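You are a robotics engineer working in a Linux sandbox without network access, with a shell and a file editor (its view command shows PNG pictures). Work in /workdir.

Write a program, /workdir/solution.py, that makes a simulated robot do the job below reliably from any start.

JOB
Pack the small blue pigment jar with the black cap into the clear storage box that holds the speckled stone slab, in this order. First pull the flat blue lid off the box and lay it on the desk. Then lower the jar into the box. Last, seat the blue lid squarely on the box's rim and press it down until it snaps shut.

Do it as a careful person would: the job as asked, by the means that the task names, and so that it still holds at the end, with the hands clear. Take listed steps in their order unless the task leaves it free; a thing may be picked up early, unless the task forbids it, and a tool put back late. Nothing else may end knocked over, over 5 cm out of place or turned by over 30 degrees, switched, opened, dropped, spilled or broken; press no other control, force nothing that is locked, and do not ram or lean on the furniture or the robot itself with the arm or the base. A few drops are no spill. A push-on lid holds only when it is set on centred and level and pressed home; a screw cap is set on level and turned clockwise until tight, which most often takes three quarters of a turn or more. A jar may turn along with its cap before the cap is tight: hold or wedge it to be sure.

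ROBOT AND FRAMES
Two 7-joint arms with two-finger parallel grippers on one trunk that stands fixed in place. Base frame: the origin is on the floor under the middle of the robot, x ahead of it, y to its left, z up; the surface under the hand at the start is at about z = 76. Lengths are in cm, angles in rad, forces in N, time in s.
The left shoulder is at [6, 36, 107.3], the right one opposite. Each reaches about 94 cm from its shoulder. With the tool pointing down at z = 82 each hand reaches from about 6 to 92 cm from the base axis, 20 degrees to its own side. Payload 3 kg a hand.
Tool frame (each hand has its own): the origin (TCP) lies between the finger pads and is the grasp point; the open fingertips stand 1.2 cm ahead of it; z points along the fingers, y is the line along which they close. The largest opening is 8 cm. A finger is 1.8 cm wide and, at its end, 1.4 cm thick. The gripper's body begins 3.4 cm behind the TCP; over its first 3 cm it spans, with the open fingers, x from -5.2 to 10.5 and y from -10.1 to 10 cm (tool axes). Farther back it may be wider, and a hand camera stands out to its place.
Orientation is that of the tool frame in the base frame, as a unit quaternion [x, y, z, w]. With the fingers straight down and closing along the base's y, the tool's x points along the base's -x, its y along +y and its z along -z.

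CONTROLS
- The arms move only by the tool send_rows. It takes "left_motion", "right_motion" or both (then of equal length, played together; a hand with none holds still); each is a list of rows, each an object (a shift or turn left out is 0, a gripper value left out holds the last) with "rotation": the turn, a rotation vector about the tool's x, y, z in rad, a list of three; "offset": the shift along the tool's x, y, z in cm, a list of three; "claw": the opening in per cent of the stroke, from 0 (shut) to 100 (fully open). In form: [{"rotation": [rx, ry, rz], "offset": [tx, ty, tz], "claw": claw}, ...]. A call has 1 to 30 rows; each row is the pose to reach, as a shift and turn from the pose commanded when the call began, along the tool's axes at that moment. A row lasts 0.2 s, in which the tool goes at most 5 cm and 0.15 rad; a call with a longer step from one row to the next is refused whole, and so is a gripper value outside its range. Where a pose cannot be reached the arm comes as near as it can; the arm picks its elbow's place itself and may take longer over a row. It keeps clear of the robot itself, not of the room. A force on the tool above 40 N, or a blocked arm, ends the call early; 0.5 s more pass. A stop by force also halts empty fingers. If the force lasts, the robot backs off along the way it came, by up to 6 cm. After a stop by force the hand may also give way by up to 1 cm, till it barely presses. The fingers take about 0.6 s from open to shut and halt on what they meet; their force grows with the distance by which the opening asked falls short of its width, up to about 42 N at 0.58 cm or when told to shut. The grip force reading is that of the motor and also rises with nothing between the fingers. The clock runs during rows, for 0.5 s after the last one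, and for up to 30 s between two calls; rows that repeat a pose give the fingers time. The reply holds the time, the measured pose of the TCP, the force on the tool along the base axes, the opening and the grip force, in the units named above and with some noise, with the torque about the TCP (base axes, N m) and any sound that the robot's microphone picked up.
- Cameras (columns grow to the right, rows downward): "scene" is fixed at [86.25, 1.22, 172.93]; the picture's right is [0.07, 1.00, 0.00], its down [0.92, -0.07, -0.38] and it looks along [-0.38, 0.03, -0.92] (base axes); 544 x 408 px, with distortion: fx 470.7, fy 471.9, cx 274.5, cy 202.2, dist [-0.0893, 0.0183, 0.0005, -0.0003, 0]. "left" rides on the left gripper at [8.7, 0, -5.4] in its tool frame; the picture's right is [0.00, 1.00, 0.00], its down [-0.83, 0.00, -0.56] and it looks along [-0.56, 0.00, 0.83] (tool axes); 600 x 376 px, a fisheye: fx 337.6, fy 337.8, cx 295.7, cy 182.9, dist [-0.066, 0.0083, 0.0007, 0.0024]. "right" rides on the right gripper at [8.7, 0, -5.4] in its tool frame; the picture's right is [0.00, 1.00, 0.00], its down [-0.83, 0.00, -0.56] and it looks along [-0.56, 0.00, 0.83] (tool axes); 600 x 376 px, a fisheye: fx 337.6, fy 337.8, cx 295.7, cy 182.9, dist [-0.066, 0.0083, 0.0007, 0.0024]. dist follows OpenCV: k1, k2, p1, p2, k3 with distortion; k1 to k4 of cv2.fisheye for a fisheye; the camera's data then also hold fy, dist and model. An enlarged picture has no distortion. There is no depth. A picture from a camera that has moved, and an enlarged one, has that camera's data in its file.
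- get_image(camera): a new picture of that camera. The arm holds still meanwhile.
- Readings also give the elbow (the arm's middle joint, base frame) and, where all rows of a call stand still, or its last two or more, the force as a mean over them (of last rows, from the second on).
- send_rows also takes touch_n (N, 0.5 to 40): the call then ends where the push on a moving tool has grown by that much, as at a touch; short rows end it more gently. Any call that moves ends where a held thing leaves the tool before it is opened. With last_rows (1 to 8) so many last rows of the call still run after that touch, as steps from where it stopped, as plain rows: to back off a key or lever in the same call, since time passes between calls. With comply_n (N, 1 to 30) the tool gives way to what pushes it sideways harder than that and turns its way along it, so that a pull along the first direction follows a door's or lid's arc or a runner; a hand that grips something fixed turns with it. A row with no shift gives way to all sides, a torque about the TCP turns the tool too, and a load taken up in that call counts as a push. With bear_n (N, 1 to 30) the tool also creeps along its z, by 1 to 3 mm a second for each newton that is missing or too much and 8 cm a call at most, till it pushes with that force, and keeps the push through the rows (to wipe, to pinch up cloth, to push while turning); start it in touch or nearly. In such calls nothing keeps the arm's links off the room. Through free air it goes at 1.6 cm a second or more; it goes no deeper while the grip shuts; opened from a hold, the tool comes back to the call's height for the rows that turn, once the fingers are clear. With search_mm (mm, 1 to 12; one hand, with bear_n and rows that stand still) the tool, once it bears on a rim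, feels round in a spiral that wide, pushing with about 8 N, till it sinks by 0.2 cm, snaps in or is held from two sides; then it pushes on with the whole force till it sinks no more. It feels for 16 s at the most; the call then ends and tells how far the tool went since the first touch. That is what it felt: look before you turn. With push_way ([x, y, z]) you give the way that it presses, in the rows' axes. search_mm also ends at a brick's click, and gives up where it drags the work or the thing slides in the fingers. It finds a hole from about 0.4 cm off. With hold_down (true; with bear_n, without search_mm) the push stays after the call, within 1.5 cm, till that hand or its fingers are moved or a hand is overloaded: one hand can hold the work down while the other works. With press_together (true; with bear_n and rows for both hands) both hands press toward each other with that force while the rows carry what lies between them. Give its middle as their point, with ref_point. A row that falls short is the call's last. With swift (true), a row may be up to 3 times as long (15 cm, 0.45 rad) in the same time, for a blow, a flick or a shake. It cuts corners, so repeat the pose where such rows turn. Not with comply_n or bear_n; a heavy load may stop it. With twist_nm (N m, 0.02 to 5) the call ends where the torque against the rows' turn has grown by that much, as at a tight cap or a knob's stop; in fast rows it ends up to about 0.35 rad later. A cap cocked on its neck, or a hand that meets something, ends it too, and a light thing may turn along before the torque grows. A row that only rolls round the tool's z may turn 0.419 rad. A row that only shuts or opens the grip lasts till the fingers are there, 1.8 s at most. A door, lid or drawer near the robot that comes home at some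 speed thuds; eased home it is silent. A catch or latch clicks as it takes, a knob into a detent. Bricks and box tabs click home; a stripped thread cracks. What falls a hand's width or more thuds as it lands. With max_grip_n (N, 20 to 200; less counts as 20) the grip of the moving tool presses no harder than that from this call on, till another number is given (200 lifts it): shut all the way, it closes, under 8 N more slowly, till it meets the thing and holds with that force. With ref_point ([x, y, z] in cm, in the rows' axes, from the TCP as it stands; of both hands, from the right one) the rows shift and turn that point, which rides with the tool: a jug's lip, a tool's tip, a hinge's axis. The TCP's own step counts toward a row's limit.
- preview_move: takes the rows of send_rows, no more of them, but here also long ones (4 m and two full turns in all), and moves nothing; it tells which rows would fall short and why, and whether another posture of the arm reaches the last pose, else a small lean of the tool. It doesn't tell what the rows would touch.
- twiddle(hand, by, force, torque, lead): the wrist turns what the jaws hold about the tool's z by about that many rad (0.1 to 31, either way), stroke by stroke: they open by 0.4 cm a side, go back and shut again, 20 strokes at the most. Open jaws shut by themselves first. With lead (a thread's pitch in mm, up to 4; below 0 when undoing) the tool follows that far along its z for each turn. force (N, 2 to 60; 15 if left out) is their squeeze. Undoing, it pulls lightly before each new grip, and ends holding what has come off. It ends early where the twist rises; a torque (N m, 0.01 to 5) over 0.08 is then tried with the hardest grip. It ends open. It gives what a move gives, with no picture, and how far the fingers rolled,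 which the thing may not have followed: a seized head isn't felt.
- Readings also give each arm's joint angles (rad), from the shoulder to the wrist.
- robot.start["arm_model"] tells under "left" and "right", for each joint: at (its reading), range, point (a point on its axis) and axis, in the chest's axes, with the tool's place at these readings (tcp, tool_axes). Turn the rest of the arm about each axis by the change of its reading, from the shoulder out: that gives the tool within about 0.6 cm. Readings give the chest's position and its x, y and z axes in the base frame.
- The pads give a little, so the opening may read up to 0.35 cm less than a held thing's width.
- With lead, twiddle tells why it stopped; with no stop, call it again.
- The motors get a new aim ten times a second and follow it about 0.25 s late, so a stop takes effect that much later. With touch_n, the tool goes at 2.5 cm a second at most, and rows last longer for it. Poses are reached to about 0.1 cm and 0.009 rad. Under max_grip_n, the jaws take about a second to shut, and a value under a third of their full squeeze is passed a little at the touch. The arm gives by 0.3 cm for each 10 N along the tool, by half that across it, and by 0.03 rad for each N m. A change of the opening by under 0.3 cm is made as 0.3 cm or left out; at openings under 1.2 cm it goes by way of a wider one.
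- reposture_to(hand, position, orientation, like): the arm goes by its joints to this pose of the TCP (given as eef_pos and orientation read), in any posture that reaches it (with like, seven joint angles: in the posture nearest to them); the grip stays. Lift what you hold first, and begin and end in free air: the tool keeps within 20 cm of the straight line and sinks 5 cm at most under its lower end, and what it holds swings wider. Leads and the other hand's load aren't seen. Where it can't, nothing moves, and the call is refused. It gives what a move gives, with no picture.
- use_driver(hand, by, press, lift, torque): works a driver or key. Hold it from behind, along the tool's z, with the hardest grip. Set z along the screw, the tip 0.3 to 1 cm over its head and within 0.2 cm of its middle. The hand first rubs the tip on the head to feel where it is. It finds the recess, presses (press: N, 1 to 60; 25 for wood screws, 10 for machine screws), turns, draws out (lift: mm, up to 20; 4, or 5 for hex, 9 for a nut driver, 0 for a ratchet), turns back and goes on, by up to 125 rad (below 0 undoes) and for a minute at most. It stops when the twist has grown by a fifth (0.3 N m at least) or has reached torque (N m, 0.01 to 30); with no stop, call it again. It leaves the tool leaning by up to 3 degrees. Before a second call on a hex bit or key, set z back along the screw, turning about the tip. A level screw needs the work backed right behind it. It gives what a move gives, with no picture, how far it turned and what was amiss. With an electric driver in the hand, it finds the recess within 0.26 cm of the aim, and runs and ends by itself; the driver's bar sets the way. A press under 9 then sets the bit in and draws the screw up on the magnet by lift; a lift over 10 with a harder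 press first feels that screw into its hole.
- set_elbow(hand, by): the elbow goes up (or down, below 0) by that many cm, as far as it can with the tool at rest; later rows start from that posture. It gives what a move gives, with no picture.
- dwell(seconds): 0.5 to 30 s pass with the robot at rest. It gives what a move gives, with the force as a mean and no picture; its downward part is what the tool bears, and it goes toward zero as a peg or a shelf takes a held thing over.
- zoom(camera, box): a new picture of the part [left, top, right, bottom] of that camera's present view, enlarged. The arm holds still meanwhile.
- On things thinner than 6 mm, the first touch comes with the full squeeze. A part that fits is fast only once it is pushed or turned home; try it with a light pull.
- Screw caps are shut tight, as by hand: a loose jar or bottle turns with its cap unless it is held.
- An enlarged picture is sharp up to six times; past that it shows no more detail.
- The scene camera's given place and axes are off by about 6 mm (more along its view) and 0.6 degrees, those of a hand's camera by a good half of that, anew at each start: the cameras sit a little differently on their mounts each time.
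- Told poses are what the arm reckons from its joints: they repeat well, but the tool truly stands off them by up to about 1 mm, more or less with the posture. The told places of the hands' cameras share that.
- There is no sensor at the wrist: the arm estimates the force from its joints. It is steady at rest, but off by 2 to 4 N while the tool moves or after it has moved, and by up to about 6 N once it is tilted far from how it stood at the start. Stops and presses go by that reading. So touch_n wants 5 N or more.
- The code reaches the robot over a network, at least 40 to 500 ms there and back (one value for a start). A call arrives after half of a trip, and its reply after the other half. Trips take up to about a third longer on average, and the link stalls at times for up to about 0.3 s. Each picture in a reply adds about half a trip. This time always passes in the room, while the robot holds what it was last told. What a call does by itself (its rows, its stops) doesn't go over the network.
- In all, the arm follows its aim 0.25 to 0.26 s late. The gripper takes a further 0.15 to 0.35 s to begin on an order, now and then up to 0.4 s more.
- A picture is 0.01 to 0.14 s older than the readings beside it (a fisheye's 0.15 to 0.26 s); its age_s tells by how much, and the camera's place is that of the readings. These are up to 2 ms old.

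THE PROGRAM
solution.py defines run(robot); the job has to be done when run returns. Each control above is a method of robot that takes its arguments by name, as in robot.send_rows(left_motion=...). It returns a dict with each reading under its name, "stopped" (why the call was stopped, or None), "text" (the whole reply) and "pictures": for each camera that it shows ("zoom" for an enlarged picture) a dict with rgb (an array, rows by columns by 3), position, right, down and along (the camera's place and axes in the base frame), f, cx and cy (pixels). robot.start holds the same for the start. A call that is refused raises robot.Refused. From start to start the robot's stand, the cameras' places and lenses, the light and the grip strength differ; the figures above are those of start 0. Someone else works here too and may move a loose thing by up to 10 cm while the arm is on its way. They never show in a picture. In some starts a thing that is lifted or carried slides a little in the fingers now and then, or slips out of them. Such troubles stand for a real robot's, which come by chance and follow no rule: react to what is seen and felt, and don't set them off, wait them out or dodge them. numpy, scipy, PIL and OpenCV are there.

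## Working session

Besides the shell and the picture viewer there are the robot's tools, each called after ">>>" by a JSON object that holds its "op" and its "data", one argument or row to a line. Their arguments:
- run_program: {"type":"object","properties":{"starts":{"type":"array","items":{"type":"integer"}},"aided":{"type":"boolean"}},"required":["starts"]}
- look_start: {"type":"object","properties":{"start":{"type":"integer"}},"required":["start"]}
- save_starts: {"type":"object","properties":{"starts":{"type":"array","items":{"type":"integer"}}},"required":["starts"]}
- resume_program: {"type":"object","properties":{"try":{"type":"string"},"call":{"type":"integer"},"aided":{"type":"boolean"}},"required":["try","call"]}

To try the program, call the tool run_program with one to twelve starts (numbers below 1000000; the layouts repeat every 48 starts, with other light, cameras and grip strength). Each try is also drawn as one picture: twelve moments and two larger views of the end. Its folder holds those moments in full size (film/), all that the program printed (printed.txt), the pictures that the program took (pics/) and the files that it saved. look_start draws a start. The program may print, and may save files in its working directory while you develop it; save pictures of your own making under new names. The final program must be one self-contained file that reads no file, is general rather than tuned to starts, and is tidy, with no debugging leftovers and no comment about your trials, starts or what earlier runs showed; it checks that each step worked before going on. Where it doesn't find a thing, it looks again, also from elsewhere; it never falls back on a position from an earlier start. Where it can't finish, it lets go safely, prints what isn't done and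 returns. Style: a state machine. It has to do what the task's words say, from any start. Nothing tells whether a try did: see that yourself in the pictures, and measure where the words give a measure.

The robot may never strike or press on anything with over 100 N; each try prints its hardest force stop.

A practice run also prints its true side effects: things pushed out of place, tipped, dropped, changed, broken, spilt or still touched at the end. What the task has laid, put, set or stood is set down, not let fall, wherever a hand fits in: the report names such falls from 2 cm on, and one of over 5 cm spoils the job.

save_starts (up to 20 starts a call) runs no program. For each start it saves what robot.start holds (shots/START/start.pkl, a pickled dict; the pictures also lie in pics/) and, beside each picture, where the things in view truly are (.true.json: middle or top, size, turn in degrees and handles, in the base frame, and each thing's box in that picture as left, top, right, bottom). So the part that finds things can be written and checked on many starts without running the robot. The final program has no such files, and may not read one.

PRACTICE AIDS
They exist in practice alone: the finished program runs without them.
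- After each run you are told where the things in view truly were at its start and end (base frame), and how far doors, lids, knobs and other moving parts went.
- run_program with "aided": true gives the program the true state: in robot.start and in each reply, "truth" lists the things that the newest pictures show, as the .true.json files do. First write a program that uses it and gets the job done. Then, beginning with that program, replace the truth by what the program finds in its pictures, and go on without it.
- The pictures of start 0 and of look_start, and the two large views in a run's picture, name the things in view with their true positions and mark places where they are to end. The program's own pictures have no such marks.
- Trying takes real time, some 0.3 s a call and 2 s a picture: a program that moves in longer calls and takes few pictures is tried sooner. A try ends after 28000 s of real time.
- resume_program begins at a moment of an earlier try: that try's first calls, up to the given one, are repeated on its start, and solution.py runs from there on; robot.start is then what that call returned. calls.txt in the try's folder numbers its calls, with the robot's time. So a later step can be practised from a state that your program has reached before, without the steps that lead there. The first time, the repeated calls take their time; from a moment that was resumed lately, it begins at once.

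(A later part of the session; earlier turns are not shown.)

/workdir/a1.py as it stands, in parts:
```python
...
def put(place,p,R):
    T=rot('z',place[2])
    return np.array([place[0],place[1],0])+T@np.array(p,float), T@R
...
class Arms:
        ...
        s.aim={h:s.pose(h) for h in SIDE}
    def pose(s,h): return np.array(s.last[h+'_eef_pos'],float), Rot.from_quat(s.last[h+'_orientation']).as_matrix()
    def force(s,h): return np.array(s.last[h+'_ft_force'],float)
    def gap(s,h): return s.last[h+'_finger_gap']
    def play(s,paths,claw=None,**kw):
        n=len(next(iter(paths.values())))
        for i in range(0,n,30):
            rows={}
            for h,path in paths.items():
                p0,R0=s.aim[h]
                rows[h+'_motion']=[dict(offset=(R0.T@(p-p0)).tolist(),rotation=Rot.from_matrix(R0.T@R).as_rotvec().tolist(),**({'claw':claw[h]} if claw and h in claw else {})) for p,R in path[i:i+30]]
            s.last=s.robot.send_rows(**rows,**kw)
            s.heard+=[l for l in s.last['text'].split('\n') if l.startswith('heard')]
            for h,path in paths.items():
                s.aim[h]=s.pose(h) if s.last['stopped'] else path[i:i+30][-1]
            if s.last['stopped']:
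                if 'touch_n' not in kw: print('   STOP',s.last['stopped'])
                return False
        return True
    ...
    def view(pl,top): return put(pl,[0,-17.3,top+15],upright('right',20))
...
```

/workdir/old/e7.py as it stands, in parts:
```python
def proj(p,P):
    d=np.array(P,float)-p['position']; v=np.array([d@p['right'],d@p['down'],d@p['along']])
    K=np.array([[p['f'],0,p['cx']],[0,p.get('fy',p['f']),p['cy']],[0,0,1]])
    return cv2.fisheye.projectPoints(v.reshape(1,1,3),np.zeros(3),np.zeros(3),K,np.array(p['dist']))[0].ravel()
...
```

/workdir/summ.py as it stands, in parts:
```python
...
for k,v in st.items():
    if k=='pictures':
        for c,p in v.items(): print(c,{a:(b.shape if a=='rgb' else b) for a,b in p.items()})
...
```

View /tmp/m.png

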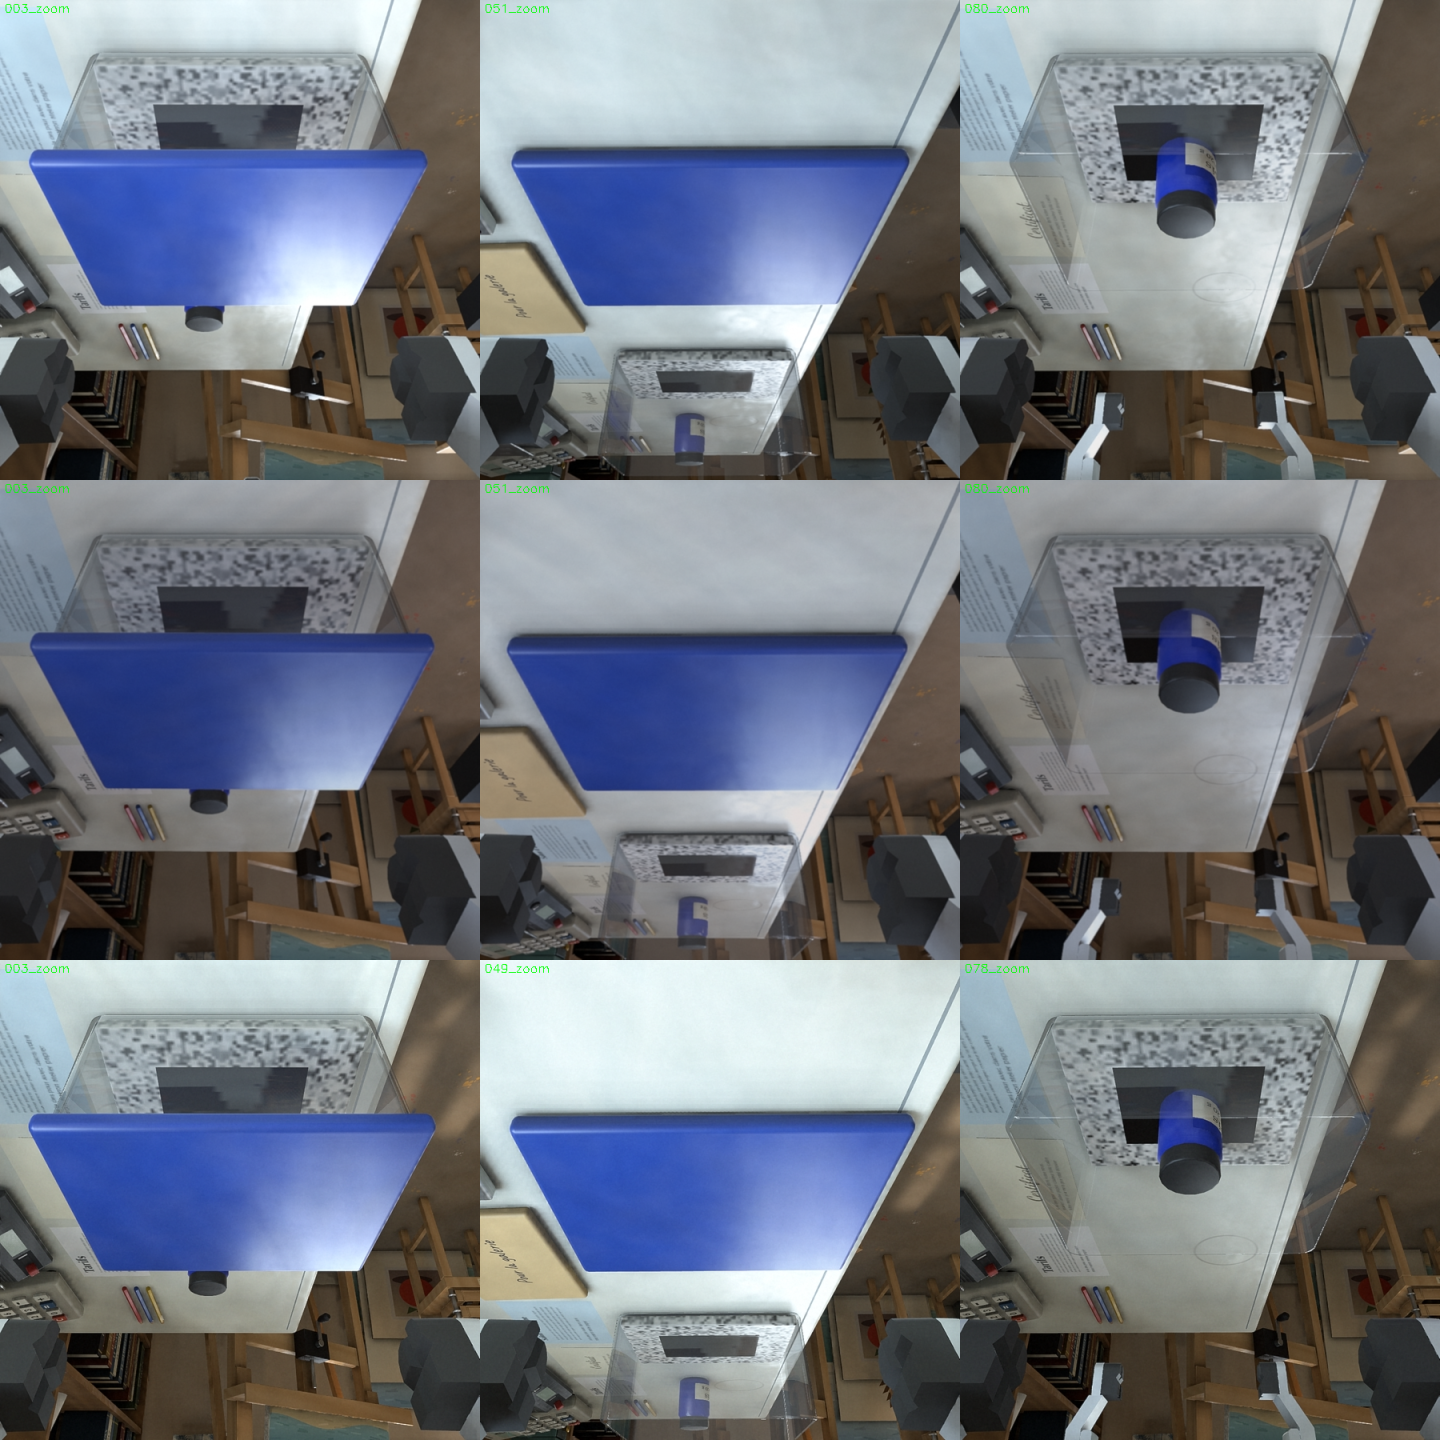

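```bash
cd /workdir; cat > main.py <<'EOF'
"""Pack the pigment jar into the clear storage box and snap the blue lid shut.

Lengths are in cm. A "place" is (x, y, yaw in degrees) of a thing's middle in the base frame; the
x of the box and of the lid runs along their long side.

The lid is wider than the jaws and holds harder than the box weighs. So one hand levers it loose
against the other, and both carry it between the sides of their open fingers. The clear box is
followed by the speckles of its slab. Lid and slab are always measured from the same view relative
to the box, which cancels the camera's mounting error.
"""
from collections import Counter

import cv2
import numpy as np
from scipy.optimize import least_squares
from scipy.spatial.transform import Rotation

DESK = 76.0
RIM = DESK + 11.2
SLAB = DESK + 1.6
BOX_HALF = np.array([11.0, 8.7])
LID_HALF = np.array([11.55, 9.3])
LID_THICK = 1.4
LID_ROUNDING = 0.45
JAR_RADIUS = 2.6
JAR_HEIGHT = 7.5

SIDE = {"left": 1, "right": -1}
SHOULDER = {"left": np.array([6.0, 36.0]), "right": np.array([6.0, -36.0])}
REACH = 78.5                 # level distance from the shoulder, fingers down at the desk
TRAVEL = RIM + 16.0          # height at which the hands move freely
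FINGERTIP = 1.2              # how far the fingertips stand ahead of the TCP

PRY_PUSHES = (0.9, 1.3, 1.7, 1.7)   # how far each hand is aimed into the box's wall
CLAMP_PUSH = 0.6             # the same for the lid's edge
CLAMP_X = -4.0               # where along the lid the hands hold it
CLAMP_GAP = 1.2              # room beside the lid on the way down
LID_ASIDE = 28.0             # from the box's middle to that of the lid laid down
JAR_GRIP_DEPTH = 1.0
CENTRED = 0.15


class Setback(Exception):
    """A step did not work and may be tried again."""


# ------------------------------------------------------------------------------------ geometry

def rot(axis, degrees):
    return Rotation.from_euler(axis, degrees, degrees=True).as_matrix()


def frame(z, x):
    """The tool orientation with its fingers along z and its camera side toward x."""
    z = np.array(z, float) / np.linalg.norm(z)
    x = np.array(x, float) - z * np.dot(x, z)
    x /= np.linalg.norm(x)
    return np.column_stack([x, np.cross(z, x), z])


def at(place, points):
    """Points given in a place's axes (z stays the height), in the base frame."""
    return np.asarray(points, float) @ rot("z", place[2]).T + [place[0], place[1], 0.0]


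def within(place, point):
    """The level position of a base-frame point in a place's axes."""
    return rot("z", place[2])[:2, :2].T @ (np.asarray(point)[:2] - place[:2])


def pose_at(place, position, orientation):
    return at(place, position), rot("z", place[2]) @ orientation


def apart(a, b):
    """The largest distance between like points of a lid at two places."""
    return np.hypot(*(a - b)[:2]) + np.radians(abs(a[2] - b[2])) * LID_HALF[0]


def upright(camera_y, lean=0.0):
    """Fingers down and leaning toward +y by `lean` degrees, with the camera on the given side."""
    return rot("x", lean) @ frame([0, 0, -1], [0, camera_y, 0])


def survey_pose(place, top):
    """The right hand's view onto a lid's top and, below its edge, the slab."""
    return pose_at(place, [0, -17.3, top + 15], upright(-1, 20))


def clamp_poses(place, bottom, push):
    """Both hands with the flat sides of their open fingers against the lid's long edges."""
    poses = {}
    for hand, side in SIDE.items():
        axes = upright(-1, side)
        edge = np.array([CLAMP_X, side * (LID_HALF[1] - push), bottom + 0.2])
        poses[hand] = pose_at(place, edge - axes @ [0.9 * side, 0, FINGERTIP], axes)
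    return poses


def backstop_pose(box, push):
    """The left fingertips against the box's wall, steep enough to stay over the jar."""
    axes = upright(-1, -40)
    wall = np.array([-3.8, BOX_HALF[1] - push, RIM - 1.25])
    return pose_at(box, wall - axes @ [0.9, 0, FINGERTIP], axes)


def lever_pose(box, push, roll, height):
    """The right hand level: one finger on the wall, the other at `height` under the lid's brim."""
    axes = rot("y", -roll) @ rot("z", -4.5) @ rot("x", -5) @ frame([0, 1, 0], [0, 0, 1])
    position = np.array([0, 0, height]) - axes @ [0.9, 1.9, FINGERTIP]
    position[1] = push - BOX_HALF[1] - (axes @ [0.9, -1.9, FINGERTIP])[1]
    return pose_at(box, position, axes)


# -------------------------------------------------------------------------------------- vision

def project(pic, points):
    """The pixels of base-frame points; those that the lens cannot see fall outside the picture."""
    rays = np.asarray(points, float) - pic["position"]
    depth = np.maximum(rays @ np.array(pic["along"]), 1e-3)
    a, b = rays @ np.array(pic["right"]) / depth, rays @ np.array(pic["down"]) / depth
    radius = np.maximum(np.hypot(a, b), 1e-9)
    scale, seen = 1.0, radius < 1.2
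    if pic.get("model") == "fisheye":
        angle = np.arctan(radius)
        scale = angle * np.polyval([*pic["dist"][::-1], 1], angle ** 2) / radius
        seen = angle < 1.3
    elif pic.get("dist") is not None:
        scale = np.polyval([pic["dist"][1], pic["dist"][0], 1], radius ** 2)
    pixels = np.stack([pic["cx"] + pic["f"] * a * scale,
                       pic["cy"] + pic.get("fy", pic["f"]) * b * scale], axis=-1)
    return np.where(seen[..., None], pixels, -1e3)


def sample(image, pixels, outside=0.0):
    """The image's values at a two-dimensional array of pixels."""
    return cv2.remap(image, pixels.astype(np.float32), None, cv2.INTER_LINEAR,
                     borderMode=cv2.BORDER_CONSTANT, borderValue=(outside,) * 3)


def grid(place, half, cell, z):
    """Level points round a place: rows run along its x, columns along its y."""
    xs, ys = (np.arange(-round(h / cell), round(h / cell) + 1) * cell for h in half)
    x, y = np.meshgrid(xs, ys, indexing="ij")
    return at(place, np.stack([x, y, np.full_like(x, z)], axis=-1))


def colours(pic):
    return np.asarray(pic["rgb"], np.float32)


def blueness(rgb):
    return (rgb[..., 2] - np.maximum(rgb[..., 0], rgb[..., 1])) / (rgb[..., 2] + 25)


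def spot_lid(pic, bottom):
    """The rough place of a lid at that height, and how much of it shows as blue."""
    cell = 0.5
    blue = np.clip((blueness(colours(pic)) - 0.2) * 10, -1, 1)
    size = tuple(int(2 * h / cell) for h in LID_HALF[::-1])
    best_place, best = None, 0.0
    for yaw in range(-90, 90, 5):
        points = grid(np.array([60.0, 0.0, yaw]), (70, 70), cell, bottom + LID_THICK)
        cover = cv2.blur(sample(blue, project(pic, points)), size)
        index = np.unravel_index(cover.argmax(), cover.shape)
        if cover[index] > best:
            best_place, best = np.array([*points[index][:2], yaw]), float(cover[index])
    return best_place, best


def lid_outline(state, eye):
    """Points on the silhouette of a lid at (x, y, yaw, bottom), with their outward directions."""
    place, bottom = state[:3], state[3]
    eye = np.array([*within(place, eye), eye[2]])
    points, normals = [], []
    for axis in (0, 1):
        along = np.eye(3)[1 - axis]
        for sign in (-1, 1):
            out = np.eye(3)[axis] * sign
            facing = eye @ out > LID_HALF[axis]
            middle = out * (LID_HALF[axis] - LID_ROUNDING)
            middle[2] = bottom + (LID_ROUNDING if facing else LID_THICK - LID_ROUNDING)
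            normal = np.cross(along, middle - eye)
            normal *= np.sign(normal @ out) / np.linalg.norm(normal)
            steps = np.linspace(-1, 1, 30)[:, None] * (LID_HALF[1 - axis] - 1.2)
            points.append(middle + LID_ROUNDING * normal + steps * along)
            normals.append(np.tile(normal, (len(steps), 1)))
    return at(place, np.vstack(points)), np.vstack(normals) @ rot("z", place[2]).T


def blue_edges(pic, rgb, points, normals, search):
    """Where blue ends near each outline point: pixel, direction, pixels per cm, whether found."""
    pixels = project(pic, points)
    ways = (project(pic, points + 0.1 * normals) - pixels) * 10
    tangents = np.gradient(pixels.reshape(4, -1, 2), axis=1).reshape(-1, 2)
    across = tangents[:, ::-1] * [1, -1] / (np.linalg.norm(tangents, axis=1)[:, None] + 1e-9)
    scales = np.sum(ways * across, axis=1)
    across *= np.sign(scales)[:, None]
    scales = np.maximum(np.abs(scales), 1.0)
    steps = np.arange(-1, 1.001, 0.5 / (search * np.median(scales) + 4))
    steps *= search * np.median(scales) + 4
    profiles = sample(rgb, pixels[:, None] + steps[:, None] * across[:, None], np.nan)
    blue = blueness(profiles)
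    drop = np.nan_to_num(np.where(blue[:, :-8] > 0.15, blue[:, :-8] - blue[:, 8:], 0.0))
    window = drop.argmax(axis=1)[:, None] + np.arange(8)
    change = np.nan_to_num(np.sum(np.diff(profiles, axis=1) ** 2, axis=2))
    weights = np.take_along_axis(change, window, axis=1) + 1e-9
    shifts = np.sum(weights * (steps[window] + 0.25), axis=1) / weights.sum(axis=1)
    return pixels + shifts[:, None] * across, across, scales, drop.max(axis=1) > 0.1


def fit_lid(pic, place, bottom):
    """The lid's (x, y, yaw, bottom) fitted to its edges from a rough place, or None."""
    rgb = cv2.GaussianBlur(colours(pic), (0, 0), 0.8)
    eye = np.array(pic["position"], float)
    state = np.array([*place, bottom])
    for search in (2.0, 1.2, 0.5, 0.2, 0.2):
        edges, across, scales, found = blue_edges(pic, rgb, *lid_outline(state, eye), search)

        def misfit(trial):
            pixels = project(pic, lid_outline(trial, eye)[0])
            return np.append(found * np.sum((pixels - edges) * across, axis=1) / scales,
                             0.05 * (trial[3] - bottom))

        state = least_squares(misfit, state, loss="cauchy", f_scale=search / 4).x
    per_edge = (found & (np.abs(misfit(state)[:-1]) < 0.15)).reshape(4, -1).mean(axis=1)
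    if np.sort(per_edge)[1] < 0.3 or per_edge.mean() < 0.45 or abs(state[3] - bottom) > 1.5:
        return None
    return state


def find_lid(pic, bottom, guess=None):
    """The place of a level lid at that height, or None."""
    state = None if guess is None else fit_lid(pic, guess, bottom)
    if state is None:
        guess, cover = spot_lid(pic, bottom)
        state = fit_lid(pic, guess, bottom) if cover > 0.3 else None
    return None if state is None else state[:3]


class Slab:
    """Follows the box by the speckles along its slab's right edge."""

    CELL = 0.08
    HALF = (8.4, 2.0)
    MIDDLE = np.array([0.0, -5.5, 0.0])

    def __init__(self, pic, box):
        self.pattern = self.texture(pic, box, 0.0)

    def texture(self, pic, box, margin):
        """The fine grain of the strip seen from above, with a margin all round."""
        pad = 12
        half = np.add(self.HALF, margin + pad * self.CELL)
        points = grid(np.array([*at(box, self.MIDDLE)[:2], box[2]]), half, self.CELL, SLAB)
        gray = np.log(sample(colours(pic).mean(axis=2), project(pic, points), 128.0) + 20)
        grain = cv2.GaussianBlur(gray, (0, 0), 1.2) - cv2.GaussianBlur(gray, (0, 0), 5.0)
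        return np.clip(grain[pad:-pad, pad:-pad], -0.12, 0.12)

    def search(self, pic, box, margin, turns):
        best_place, best = box, -1.0
        for turn in turns:
            trial = box + [0, 0, turn]
            scores = cv2.matchTemplate(self.texture(pic, trial, margin), self.pattern,
                                       cv2.TM_CCORR)
            index = np.array(np.unravel_index(scores.argmax(), scores.shape))
            if scores.max() > best:
                shift = (index - (np.array(scores.shape) - 1) / 2) * self.CELL
                best_place, best = np.array([*at(trial, [*shift, 0])[:2], trial[2]]), scores.max()
        return best_place

    def locate(self, pic, box):
        """The box's place, searched first near `box` and then widely, or None."""
        pattern = (self.pattern / np.linalg.norm(self.pattern)).ravel()

        def misfit(change):
            seen = self.texture(pic, place + change - 1, 0.0).ravel()
            return seen / (np.linalg.norm(seen) + 1e-9) - pattern

        for margin, turns in ((1.6, np.arange(-3, 3.1, 1.5)), (14.0, np.arange(-30, 30.1, 1.5))):
            place = self.search(pic, box, margin, turns)
            fit = least_squares(misfit, np.ones(3), diff_step=[0.02, 0.02, 0.1], max_nfev=12)
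            self.match = 1 - fit.cost
            if self.match > 0.5:
                return place + fit.x - 1
        return None


def find_jar(pic, middle, radius, base):
    """The level position of the jar standing at height `base` within a square, or None."""
    rgb = cv2.GaussianBlur(colours(pic), (0, 0), 1.0)
    gray = rgb.mean(axis=2)
    blue = np.clip((blueness(rgb) - 0.15) * 6, 0, 1)
    dark = np.clip((0.6 - gray / np.percentile(gray, 85)) * 5, 0, 1) * (1 - blue)
    top = base + JAR_HEIGHT

    def ring(r, angles, heights):
        return [(r * np.cos(a), r * np.sin(a), z) for a in np.radians(angles) for z in heights]

    cap = ring(1.0, range(0, 360, 90), [top]) + ring(2.1, range(0, 360, 30), [top])
    body = ring(JAR_RADIUS, range(-60, 61, 30), base + np.array([0.7, 2.0, 3.3, 4.6]))
    beyond = ring(2.9, range(100, 261, 20), [top])
    beside = ring(3.2, (-90, 90), base + np.array([1.5, 3.0, 4.5]))
    place = np.array([*middle, 0.0])
    for half, cell in ((radius, 0.5), (1.0, 0.1)):
        spots = grid(place, (half, half), cell, 0.0).reshape(-1, 1, 3)
        toward = (np.array(pic["position"]) - spots) * [1, 1, 0]
        toward /= np.linalg.norm(toward, axis=2, keepdims=True) + 1e-9
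        across = np.cross([0, 0, 1], toward)

        def share(image, shape):
            u, v, z = np.array(shape).T[..., None]
            pixels = project(pic, spots + u * toward + v * across + z * [0, 0, 1])
            return sample(image, pixels).mean(axis=1)

        black_cap, blue_body = share(dark, cap), share(blue, body)
        score = black_cap + blue_body - 0.5 * share(dark, beyond) - share(blue, beside)
        score[(black_cap < 0.6) | (blue_body < 0.3)] = 0.0
        if score.max() < 0.9:
            return None
        near = np.linalg.norm(spots[:, 0] - spots[score.argmax(), 0], axis=1) < 1.0
        place[:2] = spots[near & (score > score.max() - 0.04), 0, :2].mean(axis=0)
    return place[:2]


def free_place(pic, wanted, suits):
    """The suitable place nearest to `wanted` where the lid would lie on bare desk, or None."""
    cell = 0.25
    points = grid(wanted, (26, 20), cell, DESK)
    rgb = cv2.medianBlur(sample(colours(pic), project(pic, points)).astype(np.uint8), 5) + 1.0
    rows, columns = rgb.shape[0] // 2, rgb.shape[1] // 2
    ratio = np.log(rgb / np.median(rgb[rows - 40:rows + 40, columns - 30:columns + 30], (0, 1)))
    taken = (ratio.mean(axis=2) < -0.6) | (np.ptp(ratio, axis=2) > 0.25)
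    size = tuple(2 * int((h + 0.5) / cell) + 1 for h in LID_HALF[::-1])
    share = cv2.blur(taken.astype(np.float32), size)
    cost = share + 0.003 * np.linalg.norm(points[..., :2] - wanted[:2], axis=2)
    for index in zip(*np.unravel_index(np.argsort(cost, axis=None)[:4000], cost.shape)):
        place = np.array([*points[index][:2], wanted[2]])
        if share[index] < 0.12 and suits(place):
            return place
    return None


# ---------------------------------------------------------------------------------------- arms

class Arms:
    """Moves the hands to base-frame poses and keeps the readings and the sounds heard."""

    def __init__(self, robot):
        self.robot = robot
        self.reading = robot.start
        self.aim = {hand: self.pose(hand) for hand in SIDE}
        self.heard = set()

    def pose(self, hand):
        return (np.array(self.reading[hand + "_eef_pos"], float),
                Rotation.from_quat(self.reading[hand + "_orientation"]).as_matrix())

    def force(self, hand):
        return np.array(self.reading[hand + "_ft_force"], float)

    def gap(self, hand):
        return self.reading[hand + "_finger_gap"]

    def squeeze(self):
        """How hard the hands press toward each other."""
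        way = self.pose("left")[0] - self.pose("right")[0]
        return (self.force("left") - self.force("right")) @ way / np.linalg.norm(way) / 2

    def picture(self, camera):
        return self.robot.get_image(camera=camera)["pictures"][camera]

    def enlarged(self, camera, box):
        return self.robot.zoom(camera=camera, box=box)["pictures"]["zoom"]

    def play(self, paths, claws=None, **options):
        """Follow lists of poses. True if a touch ended them; any other stop is a setback."""
        claws = claws or {}
        for first in range(0, max(map(len, paths.values())), 30):
            parts = {hand: path[first:first + 30] for hand, path in paths.items()}
            rows = {}
            for hand, part in parts.items():
                origin, axes = self.aim[hand]
                claw = {"claw": claws[hand]} if hand in claws else {}
                rows[hand + "_motion"] = [
                    {"offset": (axes.T @ (p - origin)).tolist(),
                     "rotation": Rotation.from_matrix(axes.T @ r).as_rotvec().tolist(), **claw}
                    for p, r in part]
            self.reading = self.robot.send_rows(**rows, **options)
            stopped = self.reading["stopped"]
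            for line in self.reading["text"].splitlines():
                if line.startswith("heard"):
                    self.heard.update(sound for sound in ("pop", "snap") if sound in line)
            for hand, part in parts.items():
                self.aim[hand] = self.pose(hand) if stopped else part[-1]
            if stopped and "touch_n" in options:
                return True
            if stopped:
                raise Setback(stopped)
        return False

    def move(self, goals, step=4.0, rest=0, loaded=False, ease=False, **options):
        """Go straight to poses. Loaded hands start from their aim, free ones from where they are."""
        count, spans = 1, {}
        for hand, (position, axes) in goals.items():
            if not loaded:
                self.aim[hand] = self.pose(hand)
            shift = position - self.aim[hand][0]
            turn = Rotation.from_matrix(self.aim[hand][1].T @ axes).as_rotvec()
            spans[hand] = shift, turn
            count = max(count, np.linalg.norm(shift) / step, np.linalg.norm(turn) / 0.14)
        count = int(np.ceil(count * (2 if ease else 1)))
        shares = np.arange(1, count + 1) / count
        shares = np.append(shares * (2 - shares) if ease else shares, np.ones(rest))
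        paths = {hand: [(self.aim[hand][0] + t * shift,
                         self.aim[hand][1] @ Rotation.from_rotvec(t * turn).as_matrix())
                        for t in shares] for hand, (shift, turn) in spans.items()}
        return self.play(paths, **options)

    def shift(self, hands, by, **options):
        return self.move({hand: (self.aim[hand][0] + by, self.aim[hand][1]) for hand in hands},
                         loaded=True, **options)

    def set_claws(self, claws):
        self.shift(claws, np.zeros(3), rest=3, claws=claws)

    def rise(self, height=TRAVEL - 5, hands=SIDE):
        goals = {hand: (np.array([*self.pose(hand)[0][:2], height]), self.pose(hand)[1])
                 for hand in hands if self.pose(hand)[0][2] < height - 1}
        if goals:
            self.move(goals)

    def travel(self, goals, **options):
        """Go over everything on the desk; a half turn passes with the camera toward the robot."""
        self.rise(hands=goals)
        halfway, flips = {}, False
        for hand, (position, axes) in goals.items():
            here, now = self.pose(hand)
            middle = np.array([*(here + position)[:2] / 2, TRAVEL])
            halfway[hand] = middle, now
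            if Rotation.from_matrix(now.T @ axes).magnitude() > 2.0:
                halfway[hand], flips = (middle, frame(now[:, 2] + axes[:, 2], [-1, 0, 0])), True
        if flips:
            self.move(halfway)
        above = {hand: (np.array([*p[:2], max(p[2], TRAVEL - 5)]), r)
                 for hand, (p, r) in goals.items()}
        if any(p[2] < TRAVEL - 5 for p, _ in goals.values()):
            self.move(above, claws=options.get("claws"))
        self.move(goals, **options)


# ----------------------------------------------------------------------------------------- job

class Job:
    """The state machine. Each state begins and ends with empty hands and returns the next one."""

    MOST_TRIES = 5

    def __init__(self, robot):
        self.robot = robot
        self.arms = Arms(robot)
        self.tries = Counter()
        self.to_do = ["take the lid off", "put the jar into the box", "snap the lid shut"]
        self.holding = None
        self.box = self.slab = self.spot = self.lid = self.jar = None
        self.camera_error = np.zeros(3)    # a lid's place as seen, less that between the hands
        self.seat_error = np.zeros(3)      # where the lid came to lie, less where it was aimed

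    def run(self):
        state, trouble = self.find_box, "no step failed outright"
        while state is not None:
            self.tries[state.__name__] += 1
            if self.tries[state.__name__] > self.MOST_TRIES:
                print(f"Not done: {', '.join(self.to_do)}. Stuck at {state.__name__}: {trouble}.")
                break
            try:
                state = state()
            except (Setback, self.robot.Refused) as setback:
                trouble = str(setback)
                print(f"{state.__name__}: {trouble}")
                self.let_go()
        self.let_go()

    def done(self, step):
        if step in self.to_do:
            self.to_do.remove(step)

    def let_go(self):
        """Set down whatever is held, then take the hands up and clear."""
        arms = self.arms
        for _ in range(3):
            try:
                holding, self.holding = self.holding, None
                if holding == "jar":
                    if arms.gap("left") > JAR_RADIUS:
                        depth = arms.aim["left"][0][2] - DESK - JAR_HEIGHT + 2
                        arms.shift(["left"], [0, 0, -depth], step=0.5, touch_n=6)
                    arms.set_claws({"left": 100})
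                if holding == "lid" and arms.squeeze() > 5:
                    depth = arms.aim["left"][0][2] - DESK - FINGERTIP - 0.2
                    arms.shift(SIDE, [0, 0, -depth], step=0.5, touch_n=6)
                if holding in ("lid", "box"):
                    way = arms.aim["left"][0] - arms.aim["right"][0]
                    way *= (1.5 if holding == "lid" else 3.5) / np.linalg.norm(way)
                    arms.move({hand: (arms.aim[hand][0] + side * way, arms.aim[hand][1])
                               for hand, side in SIDE.items()}, step=0.5, loaded=True)
                arms.rise(TRAVEL)
                return
            except (Setback, self.robot.Refused) as setback:
                print(f"letting go: {setback}")

    # ---- looking

    def left_aside(self, place):
        return pose_at(place, [-2.5, 20, TRAVEL], upright(-1, -15))

    def survey(self, place, bottom, left=None):
        """An enlarged picture of a place from the right hand's standard view."""
        goals = {"right": survey_pose(place, bottom + LID_THICK)}
        if left is not None:
            goals["left"] = left
        self.arms.travel(goals, rest=3, claws={"right": 100})
        return self.arms.enlarged("right", [150, 40, 450, 340])

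    def lookouts(self):
        """Fresh pictures from one vantage point after another."""
        yield from (self.arms.picture(camera) for camera in ("right", "scene", "left"))
        for x, y in ((48, 32), (60, 20), (40, 20)):
            self.arms.travel({hand: (np.array([x, side * y, TRAVEL + 14]),
                                     frame([0, 0, -1], [-1, 0, 0])) for hand, side in SIDE.items()},
                             rest=1)
            yield from (self.arms.picture(camera) for camera in ("right", "left", "scene"))

    def survey_lid(self, place, bottom):
        """The lid's place and a picture of it from the standard view, or None."""
        for _ in range(4):
            pic = self.survey(place, bottom)
            seen = find_lid(pic, bottom, place)
            if seen is None:
                seen, cover = spot_lid(self.arms.picture("right"), bottom)
                if cover < 0.3 or apart(seen, place) < 1:
                    return None
            elif apart(seen, place) < 0.5:
                return seen, pic
            place = seen
        return None

    def search_lid(self, place, bottom):
        """Like survey_lid, but looks all over the desk when the lid is not near `place`."""
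        found = None if place is None else self.survey_lid(place, bottom)
        for pic in () if found else self.lookouts():
            place = find_lid(pic, bottom)
            found = None if place is None else self.survey_lid(place, bottom)
            if found:
                break
        if not found:
            raise Setback("the lid is not to be seen lying level")
        return found

    def survey_box(self, left=None):
        """Bring the box's place up to date and return the picture from the standard view."""
        for _ in range(4):
            pic = self.survey(self.box, RIM, left)
            seen = self.slab.locate(pic, self.box)
            if seen is not None and apart(seen, self.box) < 0.5:
                self.box = seen
                return pic
            for other in self.lookouts() if seen is None else ():
                seen = self.slab.locate(other, self.box)
                if seen is not None:
                    break
            if seen is None:
                break
            self.box, left = seen, None
        raise Setback("the box is not to be seen")

    def suits_lid(self, place):
        """Whether both hands can get at a lid that lies there on the desk."""
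        poses = clamp_poses(place, DESK, -CLAMP_GAP)
        if any(np.linalg.norm(poses[hand][0][:2] - SHOULDER[hand]) > REACH for hand in SIDE):
            return False
        position, axes = poses["left"]
        corners = [within(self.box, position + axes @ [-5.2, y, 0]) for y in (-10.1, 10.1)]
        return abs(place[2]) < 20 and all(y < -BOX_HALF[1] - 1.2 for _, y in corners)

    # ---- handling the lid

    def carry_lid(self, start, low, end, high, step):
        count = int(np.ceil(max(np.hypot(apart(start, end), high - low) / step, 1)))
        poses = [clamp_poses(start + t * (end - start), low + t * (high - low), CLAMP_PUSH)
                 for t in np.append(np.arange(1, count + 1) / count, 1)]
        self.arms.play({hand: [pose[hand] for pose in poses] for hand in SIDE})
        if self.arms.squeeze() < 5:
            raise Setback("the lid slipped from between the hands")

    def take_lid(self, place, bottom):
        """Close both hands on the lid, whose place is given as the hands reckon it."""
        arms = self.arms
        arms.travel(clamp_poses(place, bottom + 3.5, -CLAMP_GAP), ease=True,
                    claws={"left": 100, "right": 100})
        if not self.lid_between_hands(place, bottom):
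            raise Setback("the lid has been moved")
        arms.move(clamp_poses(place, bottom, -CLAMP_GAP), step=0.8, ease=True)
        self.holding = "lid"
        arms.move(clamp_poses(place, bottom, CLAMP_PUSH), step=0.4, rest=2, loaded=True)
        if arms.squeeze() < 5:
            raise Setback("the lid is not between the hands")

    def lid_between_hands(self, place, bottom):
        """Whether the right camera shows the lid's near edge where it is expected."""
        pic = self.arms.picture("right")
        blue = blueness(colours(pic))

        def share(y, z):
            points = at(place, [[(CLAMP_X + x, y, z) for x in np.linspace(-3.5, 3.5, 15)]])
            return np.mean(sample(blue, project(pic, points)) > 0.2)

        inside = share(0.3 - LID_HALF[1], bottom + LID_THICK - 0.3)
        return inside > 0.6 and share(-LID_HALF[1] - CLAMP_GAP, bottom) < 0.3

    def release_lid(self, place, bottom):
        self.arms.move(clamp_poses(place, bottom, -0.8), step=0.3, loaded=True)
        self.holding = None
        self.arms.rise()

    def seat_held_lid(self, height):
        """Lower the lid, held at that height over the box, onto the rim."""
        aim = self.box - self.camera_error - self.seat_error
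        self.carry_lid(aim, height, aim, RIM + 0.15, 0.3)
        self.release_lid(aim, RIM + 0.15)

    def slide_lid(self):
        """Draw the lid over the desk to its spot, under the right hand's fingertips."""
        arms, top = self.arms, DESK + LID_THICK + FINGERTIP
        arms.travel({"right": pose_at(self.lid, [0, 0, top + 2], upright(-1)),
                     "left": self.left_aside(self.box)}, ease=True)
        arms.move({"right": pose_at(self.lid, [0, 0, top - 0.5], upright(-1))}, step=0.4, rest=1)
        arms.move({"right": pose_at(self.spot, [0, 0, top - 0.5], upright(-1))}, step=1.0,
                  loaded=True)
        arms.shift(["right"], [0, 0, 3], step=1.0)

    # ---- states

    def find_box(self):
        """Measure the shut box by its lid and learn the speckles of its slab."""
        spotted = [spot_lid(pic, RIM) for pic in self.robot.start["pictures"].values()]
        place, cover = max(spotted, key=lambda item: item[1])
        if cover > 0.3:
            self.arms.travel({"left": self.left_aside(place),
                              "right": survey_pose(place, RIM + LID_THICK)})
        self.box, pic = self.search_lid(place if cover > 0.3 else None, RIM)
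        self.slab = Slab(pic, self.box)
        return self.choose_spot

    def choose_spot(self):
        """Find bare desk for the lid, to the right of the box."""
        wanted = np.array([self.box[0] - 0.5, self.box[1] - LID_ASIDE, 0.0])
        height = TRAVEL + 2 + 4 * self.tries["choose_spot"]
        self.arms.travel({"right": pose_at(wanted, [0, -9, height], upright(-1))}, rest=1)
        self.spot = free_place(self.arms.picture("right"), wanted, self.suits_lid)
        if self.spot is None:
            raise Setback("there is no room for the lid on the desk")
        return self.pry_lid

    def pry_lid(self):
        """Pinch the box between the hands and roll the right one, which levers the lid up."""
        arms = self.arms
        push = PRY_PUSHES[min(self.tries["pry_lid"], len(PRY_PUSHES)) - 1]
        if self.tries["pry_lid"] > 1:
            self.survey_box(self.left_aside(self.box))
        box, low = self.box, RIM - 0.25
        arms.travel({"right": lever_pose(box, -8, 2, RIM + 6),
                     "left": pose_at(box, [-3.8, 14, RIM + 6], backstop_pose([0, 0, 0], 0)[1])},
                    claws={"left": 100, "right": 12.5}, rest=1)
        seen = find_lid(arms.picture("right"), RIM, box)
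        if seen is None or apart(seen, box) > 2.0:
            raise Setback("the box has been moved")
        arms.move({"right": lever_pose(box, -1.5, 2, low), "left": backstop_pose(box, -1.5)},
                  step=2.5, ease=True)
        arms.heard.clear()
        self.holding = "box"
        arms.move({"right": lever_pose(box, push, 2, low), "left": backstop_pose(box, push)},
                  step=0.4, rest=2, loaded=True)
        for stroke in range(1, 11):
            roll, lift = 2 + 2.3 * stroke, min(0.2 * stroke, 0.5 + 0.03 * stroke)
            arms.move({"right": lever_pose(box, push, roll, low + lift)}, rest=1, loaded=True)
            if "pop" in arms.heard:
                break
        arms.move({"right": lever_pose(box, push, roll, low - 0.1)}, step=0.2, loaded=True)
        arms.move({"right": lever_pose(box, -2.5, roll, low - 0.1), "left": backstop_pose(box, -2.5)},
                  step=0.4, loaded=True)
        self.holding = None
        if "pop" not in arms.heard:
            raise Setback("the lid has not come loose")
        return self.lay_lid

    def lay_lid(self):
        """Lift the loose lid off the box and lay it on the desk."""
        lid = find_lid(self.survey_box(self.left_aside(self.box)), RIM, self.box)
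        if lid is None:
            return self.check_lid_off
        self.take_lid(lid, RIM + 0.1)
        self.carry_lid(lid, RIM + 0.1, lid, RIM + 2, 0.6)
        self.carry_lid(lid, RIM + 2, self.spot, RIM + 2, 1.5)
        self.carry_lid(self.spot, RIM + 2, self.spot, DESK + 1, 1.0)
        self.carry_lid(self.spot, DESK + 1, self.spot, DESK, 0.25)
        self.release_lid(self.spot, DESK)
        self.lid = self.spot
        return self.check_lid_off

    def check_lid_off(self):
        """See that the lid lies on the desk, which also shows how far the camera is off."""
        self.lid, _ = self.search_lid(self.spot, DESK)
        if apart(self.lid, self.spot) < 1.5:
            self.camera_error = (self.lid - self.spot) * [0, 1, 1]
        self.done("take the lid off")
        return self.stow_jar

    def hover_over_jar(self):
        """Bring the left hand just over the jar, and look until the jar is seen to stay put."""
        arms, top = self.arms, DESK + JAR_HEIGHT
        guess = at(self.box, [0, 25, 0])[:2] if self.jar is None else self.jar
        arms.travel({"left": (np.array([*guess, top + 20]), upright(1, -10))}, rest=1,
                    claws={"left": 100})
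        jar = find_jar(arms.picture("left"), guess, 25, DESK)
        for pic in self.lookouts() if jar is None else ():
            jar = find_jar(pic, self.box[:2], 44, DESK)
            if jar is not None:
                break
        for _ in range(6):
            if jar is None:
                break
            self.jar = jar
            if np.linalg.norm(arms.pose("left")[0][:2] - jar) > 25:
                arms.travel({"left": (np.array([*jar, top + 15]), upright(1))})
            arms.move({"left": (np.array([*jar, RIM + 0.5]), upright(1))}, rest=2)
            pic = arms.picture("left")
            jar = find_jar(pic, jar, 14, DESK)
            if jar is not None and np.linalg.norm(jar - self.jar) < 0.3:
                return jar
        raise Setback("the jar is not to be seen standing still")

    def stow_jar(self):
        """Take the jar by its cap and set it on the slab."""
        arms = self.arms
        jar = self.hover_over_jar()
        grip = JAR_HEIGHT - JAR_GRIP_DEPTH
        arms.move({"left": (np.array([*jar, DESK + grip]), upright(1)),
                   "right": (survey_pose(self.box, RIM + LID_THICK)[0] * [1, 1, 0] + [0, 0, TRAVEL],
                             arms.pose("right")[1])}, step=1.5, rest=1)
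        self.holding = "jar"
        arms.set_claws({"left": 0})
        self.check_jar_held()
        high = RIM + grip + 2.5
        arms.move({"left": (np.array([*jar, high]), upright(1))}, step=2.5)
        self.check_jar_held()
        arms.move({"left": pose_at(self.box, [0, 0, high], upright(1))}, step=2.5)
        self.check_jar_held()
        aimed = self.box
        self.survey_box()
        if apart(aimed, self.box) > 1:
            arms.move({"left": pose_at(self.box, [0, 0, high], upright(1))}, step=2.5)
        arms.move({"left": pose_at(self.box, [0, 0, SLAB + grip + 2.5], upright(1))}, step=2.0)
        arms.move({"left": pose_at(self.box, [0, 0, SLAB + grip - 0.6], upright(1))}, step=0.25,
                  touch_n=5)
        arms.set_claws({"left": 100})
        self.holding = None
        return self.check_jar

    def check_jar_held(self):
        if abs(self.arms.gap("left") - 2 * JAR_RADIUS) > 0.8:
            raise Setback("the jar is not between the fingers")

    def check_jar(self):
        """See that the jar stands in the box."""
        self.arms.rise(hands=["left"])
        self.arms.move({"left": pose_at(self.box, [0, 3, TRAVEL], upright(1))}, rest=1)
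        if find_jar(self.arms.picture("left"), self.box[:2], 8, SLAB) is None:
            return self.stow_jar
        self.done("put the jar into the box")
        return self.replace_lid

    def replace_lid(self):
        """Carry the lid back and set it on the rim."""
        self.survey_box(self.left_aside(self.box))
        self.lid, _ = self.search_lid(self.lid, DESK)
        lid = self.lid - self.camera_error
        if not self.suits_lid(lid) and apart(lid, self.spot) > 1.0:
            self.slide_lid()
            self.lid = self.spot
            return self.replace_lid
        aim = self.box - self.camera_error - self.seat_error
        self.take_lid(lid, DESK)
        self.carry_lid(lid, DESK, lid, RIM + 2, 1.0)
        self.carry_lid(lid, RIM + 2, aim, RIM + 2, 1.5)
        self.seat_held_lid(RIM + 2)
        return self.centre_lid

    def centre_lid(self):
        """Compare lid and box, and set the lid on anew while it is off centre."""
        lid = find_lid(self.survey_box(), RIM, self.box)
        if lid is None:
            return self.replace_lid
        error = lid - self.box
        if np.hypot(*error[:2]) < CENTRED and abs(error[2]) < 0.6:
            return self.press_lid
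        if apart(lid, self.box) < 1.5:
            self.seat_error += error
        lid -= self.camera_error
        self.take_lid(lid, RIM + 0.1)
        self.carry_lid(lid, RIM + 0.1, lid, RIM + 1, 0.4)
        self.carry_lid(lid, RIM + 1, self.box - self.camera_error - self.seat_error, RIM + 1, 0.5)
        self.seat_held_lid(RIM + 1)
        return self.centre_lid

    def press_lid(self):
        """Press on the lid's middle, harder step by step, until it snaps."""
        arms, top = self.arms, RIM + LID_THICK + FINGERTIP + 0.1
        middle = self.box - self.camera_error
        arms.travel({"right": pose_at(middle, [0, 0, top + 0.6], upright(-1)),
                     "left": self.left_aside(self.box + [0, 5, 0])}, step=2.0, ease=True)
        unloaded = arms.force("right")[2]
        arms.heard.clear()
        for depth in np.arange(0.5, 2.3, 0.25):
            arms.move({"right": pose_at(middle, [0, 0, top - depth], upright(-1))}, step=0.2,
                      rest=1, loaded=True)
            if "snap" in arms.heard or arms.force("right")[2] - unloaded > 31:
                break
        arms.shift(["right"], [0, 0, 4], step=0.8)
        if "snap" not in arms.heard:
            return self.centre_lid
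        self.done("snap the lid shut")
        print("Done: the jar is in the box and the lid has snapped shut.")
        return None


def run(robot):
    Job(robot).run()
EOF
cat > vt.py <<'EOF'
import json,glob,cv2,numpy as np,sys,time,pickle
import main as M
def load(f):
    p=json.load(open(f[:-4]+'.json')); p['rgb']=cv2.imread(f)[...,::-1].copy(); return p
EOF
cat > t1.py <<'EOF'
from vt import *
np.set_printoptions(precision=2,suppress=True,linewidth=150)
for s,b in enumerate([(65,0),(60,0),(55,5),(65,5)]):
    z=[load(f) for f in sorted(glob.glob('runs/018_start%d/pics/*zoom.png'%s))]
    b=np.array([*b,0.])
    t=time.time(); g,c=M.spot_lid(z[0],M.RIM); t1=time.time()-t
    t=time.time(); st=M.fit_lid(z[0],g,M.RIM); print('start',s,'spot',g-b,round(c,2),'fit',st-[*b,M.RIM],'%.2f %.2f'%(t1,time.time()-t))
    box=st[:3]; S=M.Slab(z[0],box)
    for i,n in ((1,'pried'),(3,'open'),(4,'jarin'),(6,'seated'),(7,'end')):
        t=time.time(); p=S.locate(z[i],box); t1=time.time()-t
        l=M.fit_lid(z[i],box,M.RIM)
        print('  ',n,'box',p-box,'m%.2f %.2fs'%(S.match,t1),'lid-box',None if l is None else l-[*p,st[3]])
    for i in (2,5):
        l=M.fit_lid(z[i],b+[-0.5,-30.7,0],M.DESK); print('   desk',l-[*(b+[-0.5,-30.7,0]),M.DESK])
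EOF
python t1.py
```

```text
start 0 spot [ 0.  -1.5  0. ] 0.6 fit [-0.06  0.13  0.05 -0.39] 0.21 0.08
   pried box [0.06 0.04 0.53] m0.99 0.31s lid-box [ 0.01 -0.05 -0.05  0.15]
   open box [0.06 0.02 0.58] m0.98 0.35s lid-box None
   jarin box [ 0.06 -0.02  0.56] m0.99 0.41s lid-box None
   seated box [0.09 0.02 0.19] m0.99 0.29s lid-box [ 0.08 -0.02 -0.22  0.1 ]
   end box [0.11 0.05 0.18] m0.99 0.40s lid-box [ 0.08  0.01 -0.09 -0.04]
   desk [ 0.1   0.26  0.4  -0.5 ]
   desk [ 0.07  0.29  0.51 -0.56]
start 1 spot [ 0.  -1.5  0. ] 0.48 fit [ 0.22  0.47 -0.19 -0.73] 0.19 0.06
   pried box [ 0.05 -0.03  0.48] m0.99 0.35s lid-box [ 0.01 -0.03 -0.02  0.15]
   open box [ 0.09 -0.06  0.54] m0.99 0.41s lid-box None
   jarin box [ 0.04 -0.02  0.57] m0.99 0.41s lid-box None
   seated box [ 0.05 -0.06  0.43] m0.99 0.40s lid-box [ 0.09 -0.06 -0.8   0.17]
   end box [ 0.07 -0.07  0.41] m0.99 0.40s lid-box [ 0.08  0.   -0.8  -0.01]
   desk [ 0.27  0.4   0.28 -0.82]
   desk [ 0.4   0.37  0.27 -0.8 ]
start 2 spot [ 0. -1.  0.] 0.7 fit [ 0.01  0.4   0.06 -0.27] 0.19 0.06
   pried box [ 0.07 -0.06  0.5 ] m0.99 0.32s lid-box [-0.01 -0.    0.01  0.1 ]
   open box [ 0.06 -0.06  0.5 ] m0.99 0.32s lid-box None
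   jarin box [ 0.07 -0.05  0.51] m0.99 0.35s lid-box None
   seated box [0.11 0.02 0.04] m1.00 0.32s lid-box [ 0.04 -0.03 -0.29  0.11]
   end box [0.15 0.03 0.05] m1.00 0.35s lid-box [ 0.06 -0.03 -0.34 -0.02]
   desk [ 0.14  0.5   0.31 -0.38]
   desk [ 0.16  0.5   0.3  -0.37]
start 3 spot [ 0. -1.  0.] 0.66 fit [ 0.01  0.22  0.04 -0.05] 0.19 0.07
   pried box [0.11 0.   0.45] m0.99 0.36s lid-box [ 0.   -0.02  0.01  0.13]
   open box [ 0.08 -0.04  0.54] m0.99 0.38s lid-box None
   jarin box [ 0.08 -0.02  0.53] m0.99 0.34s lid-box None
   seated box [ 0.07  0.13 -0.03] m1.00 0.35s lid-box [ 0.08 -0.13 -0.38  0.09]
   end box [0.09 0.14 0.01] m1.00 0.31s lid-box [ 0.02  0.09 -0.09 -0.06]
   desk [ 0.11  0.36  0.08 -0.15]
   desk [ 0.08  0.4   0.1  -0.13]
```

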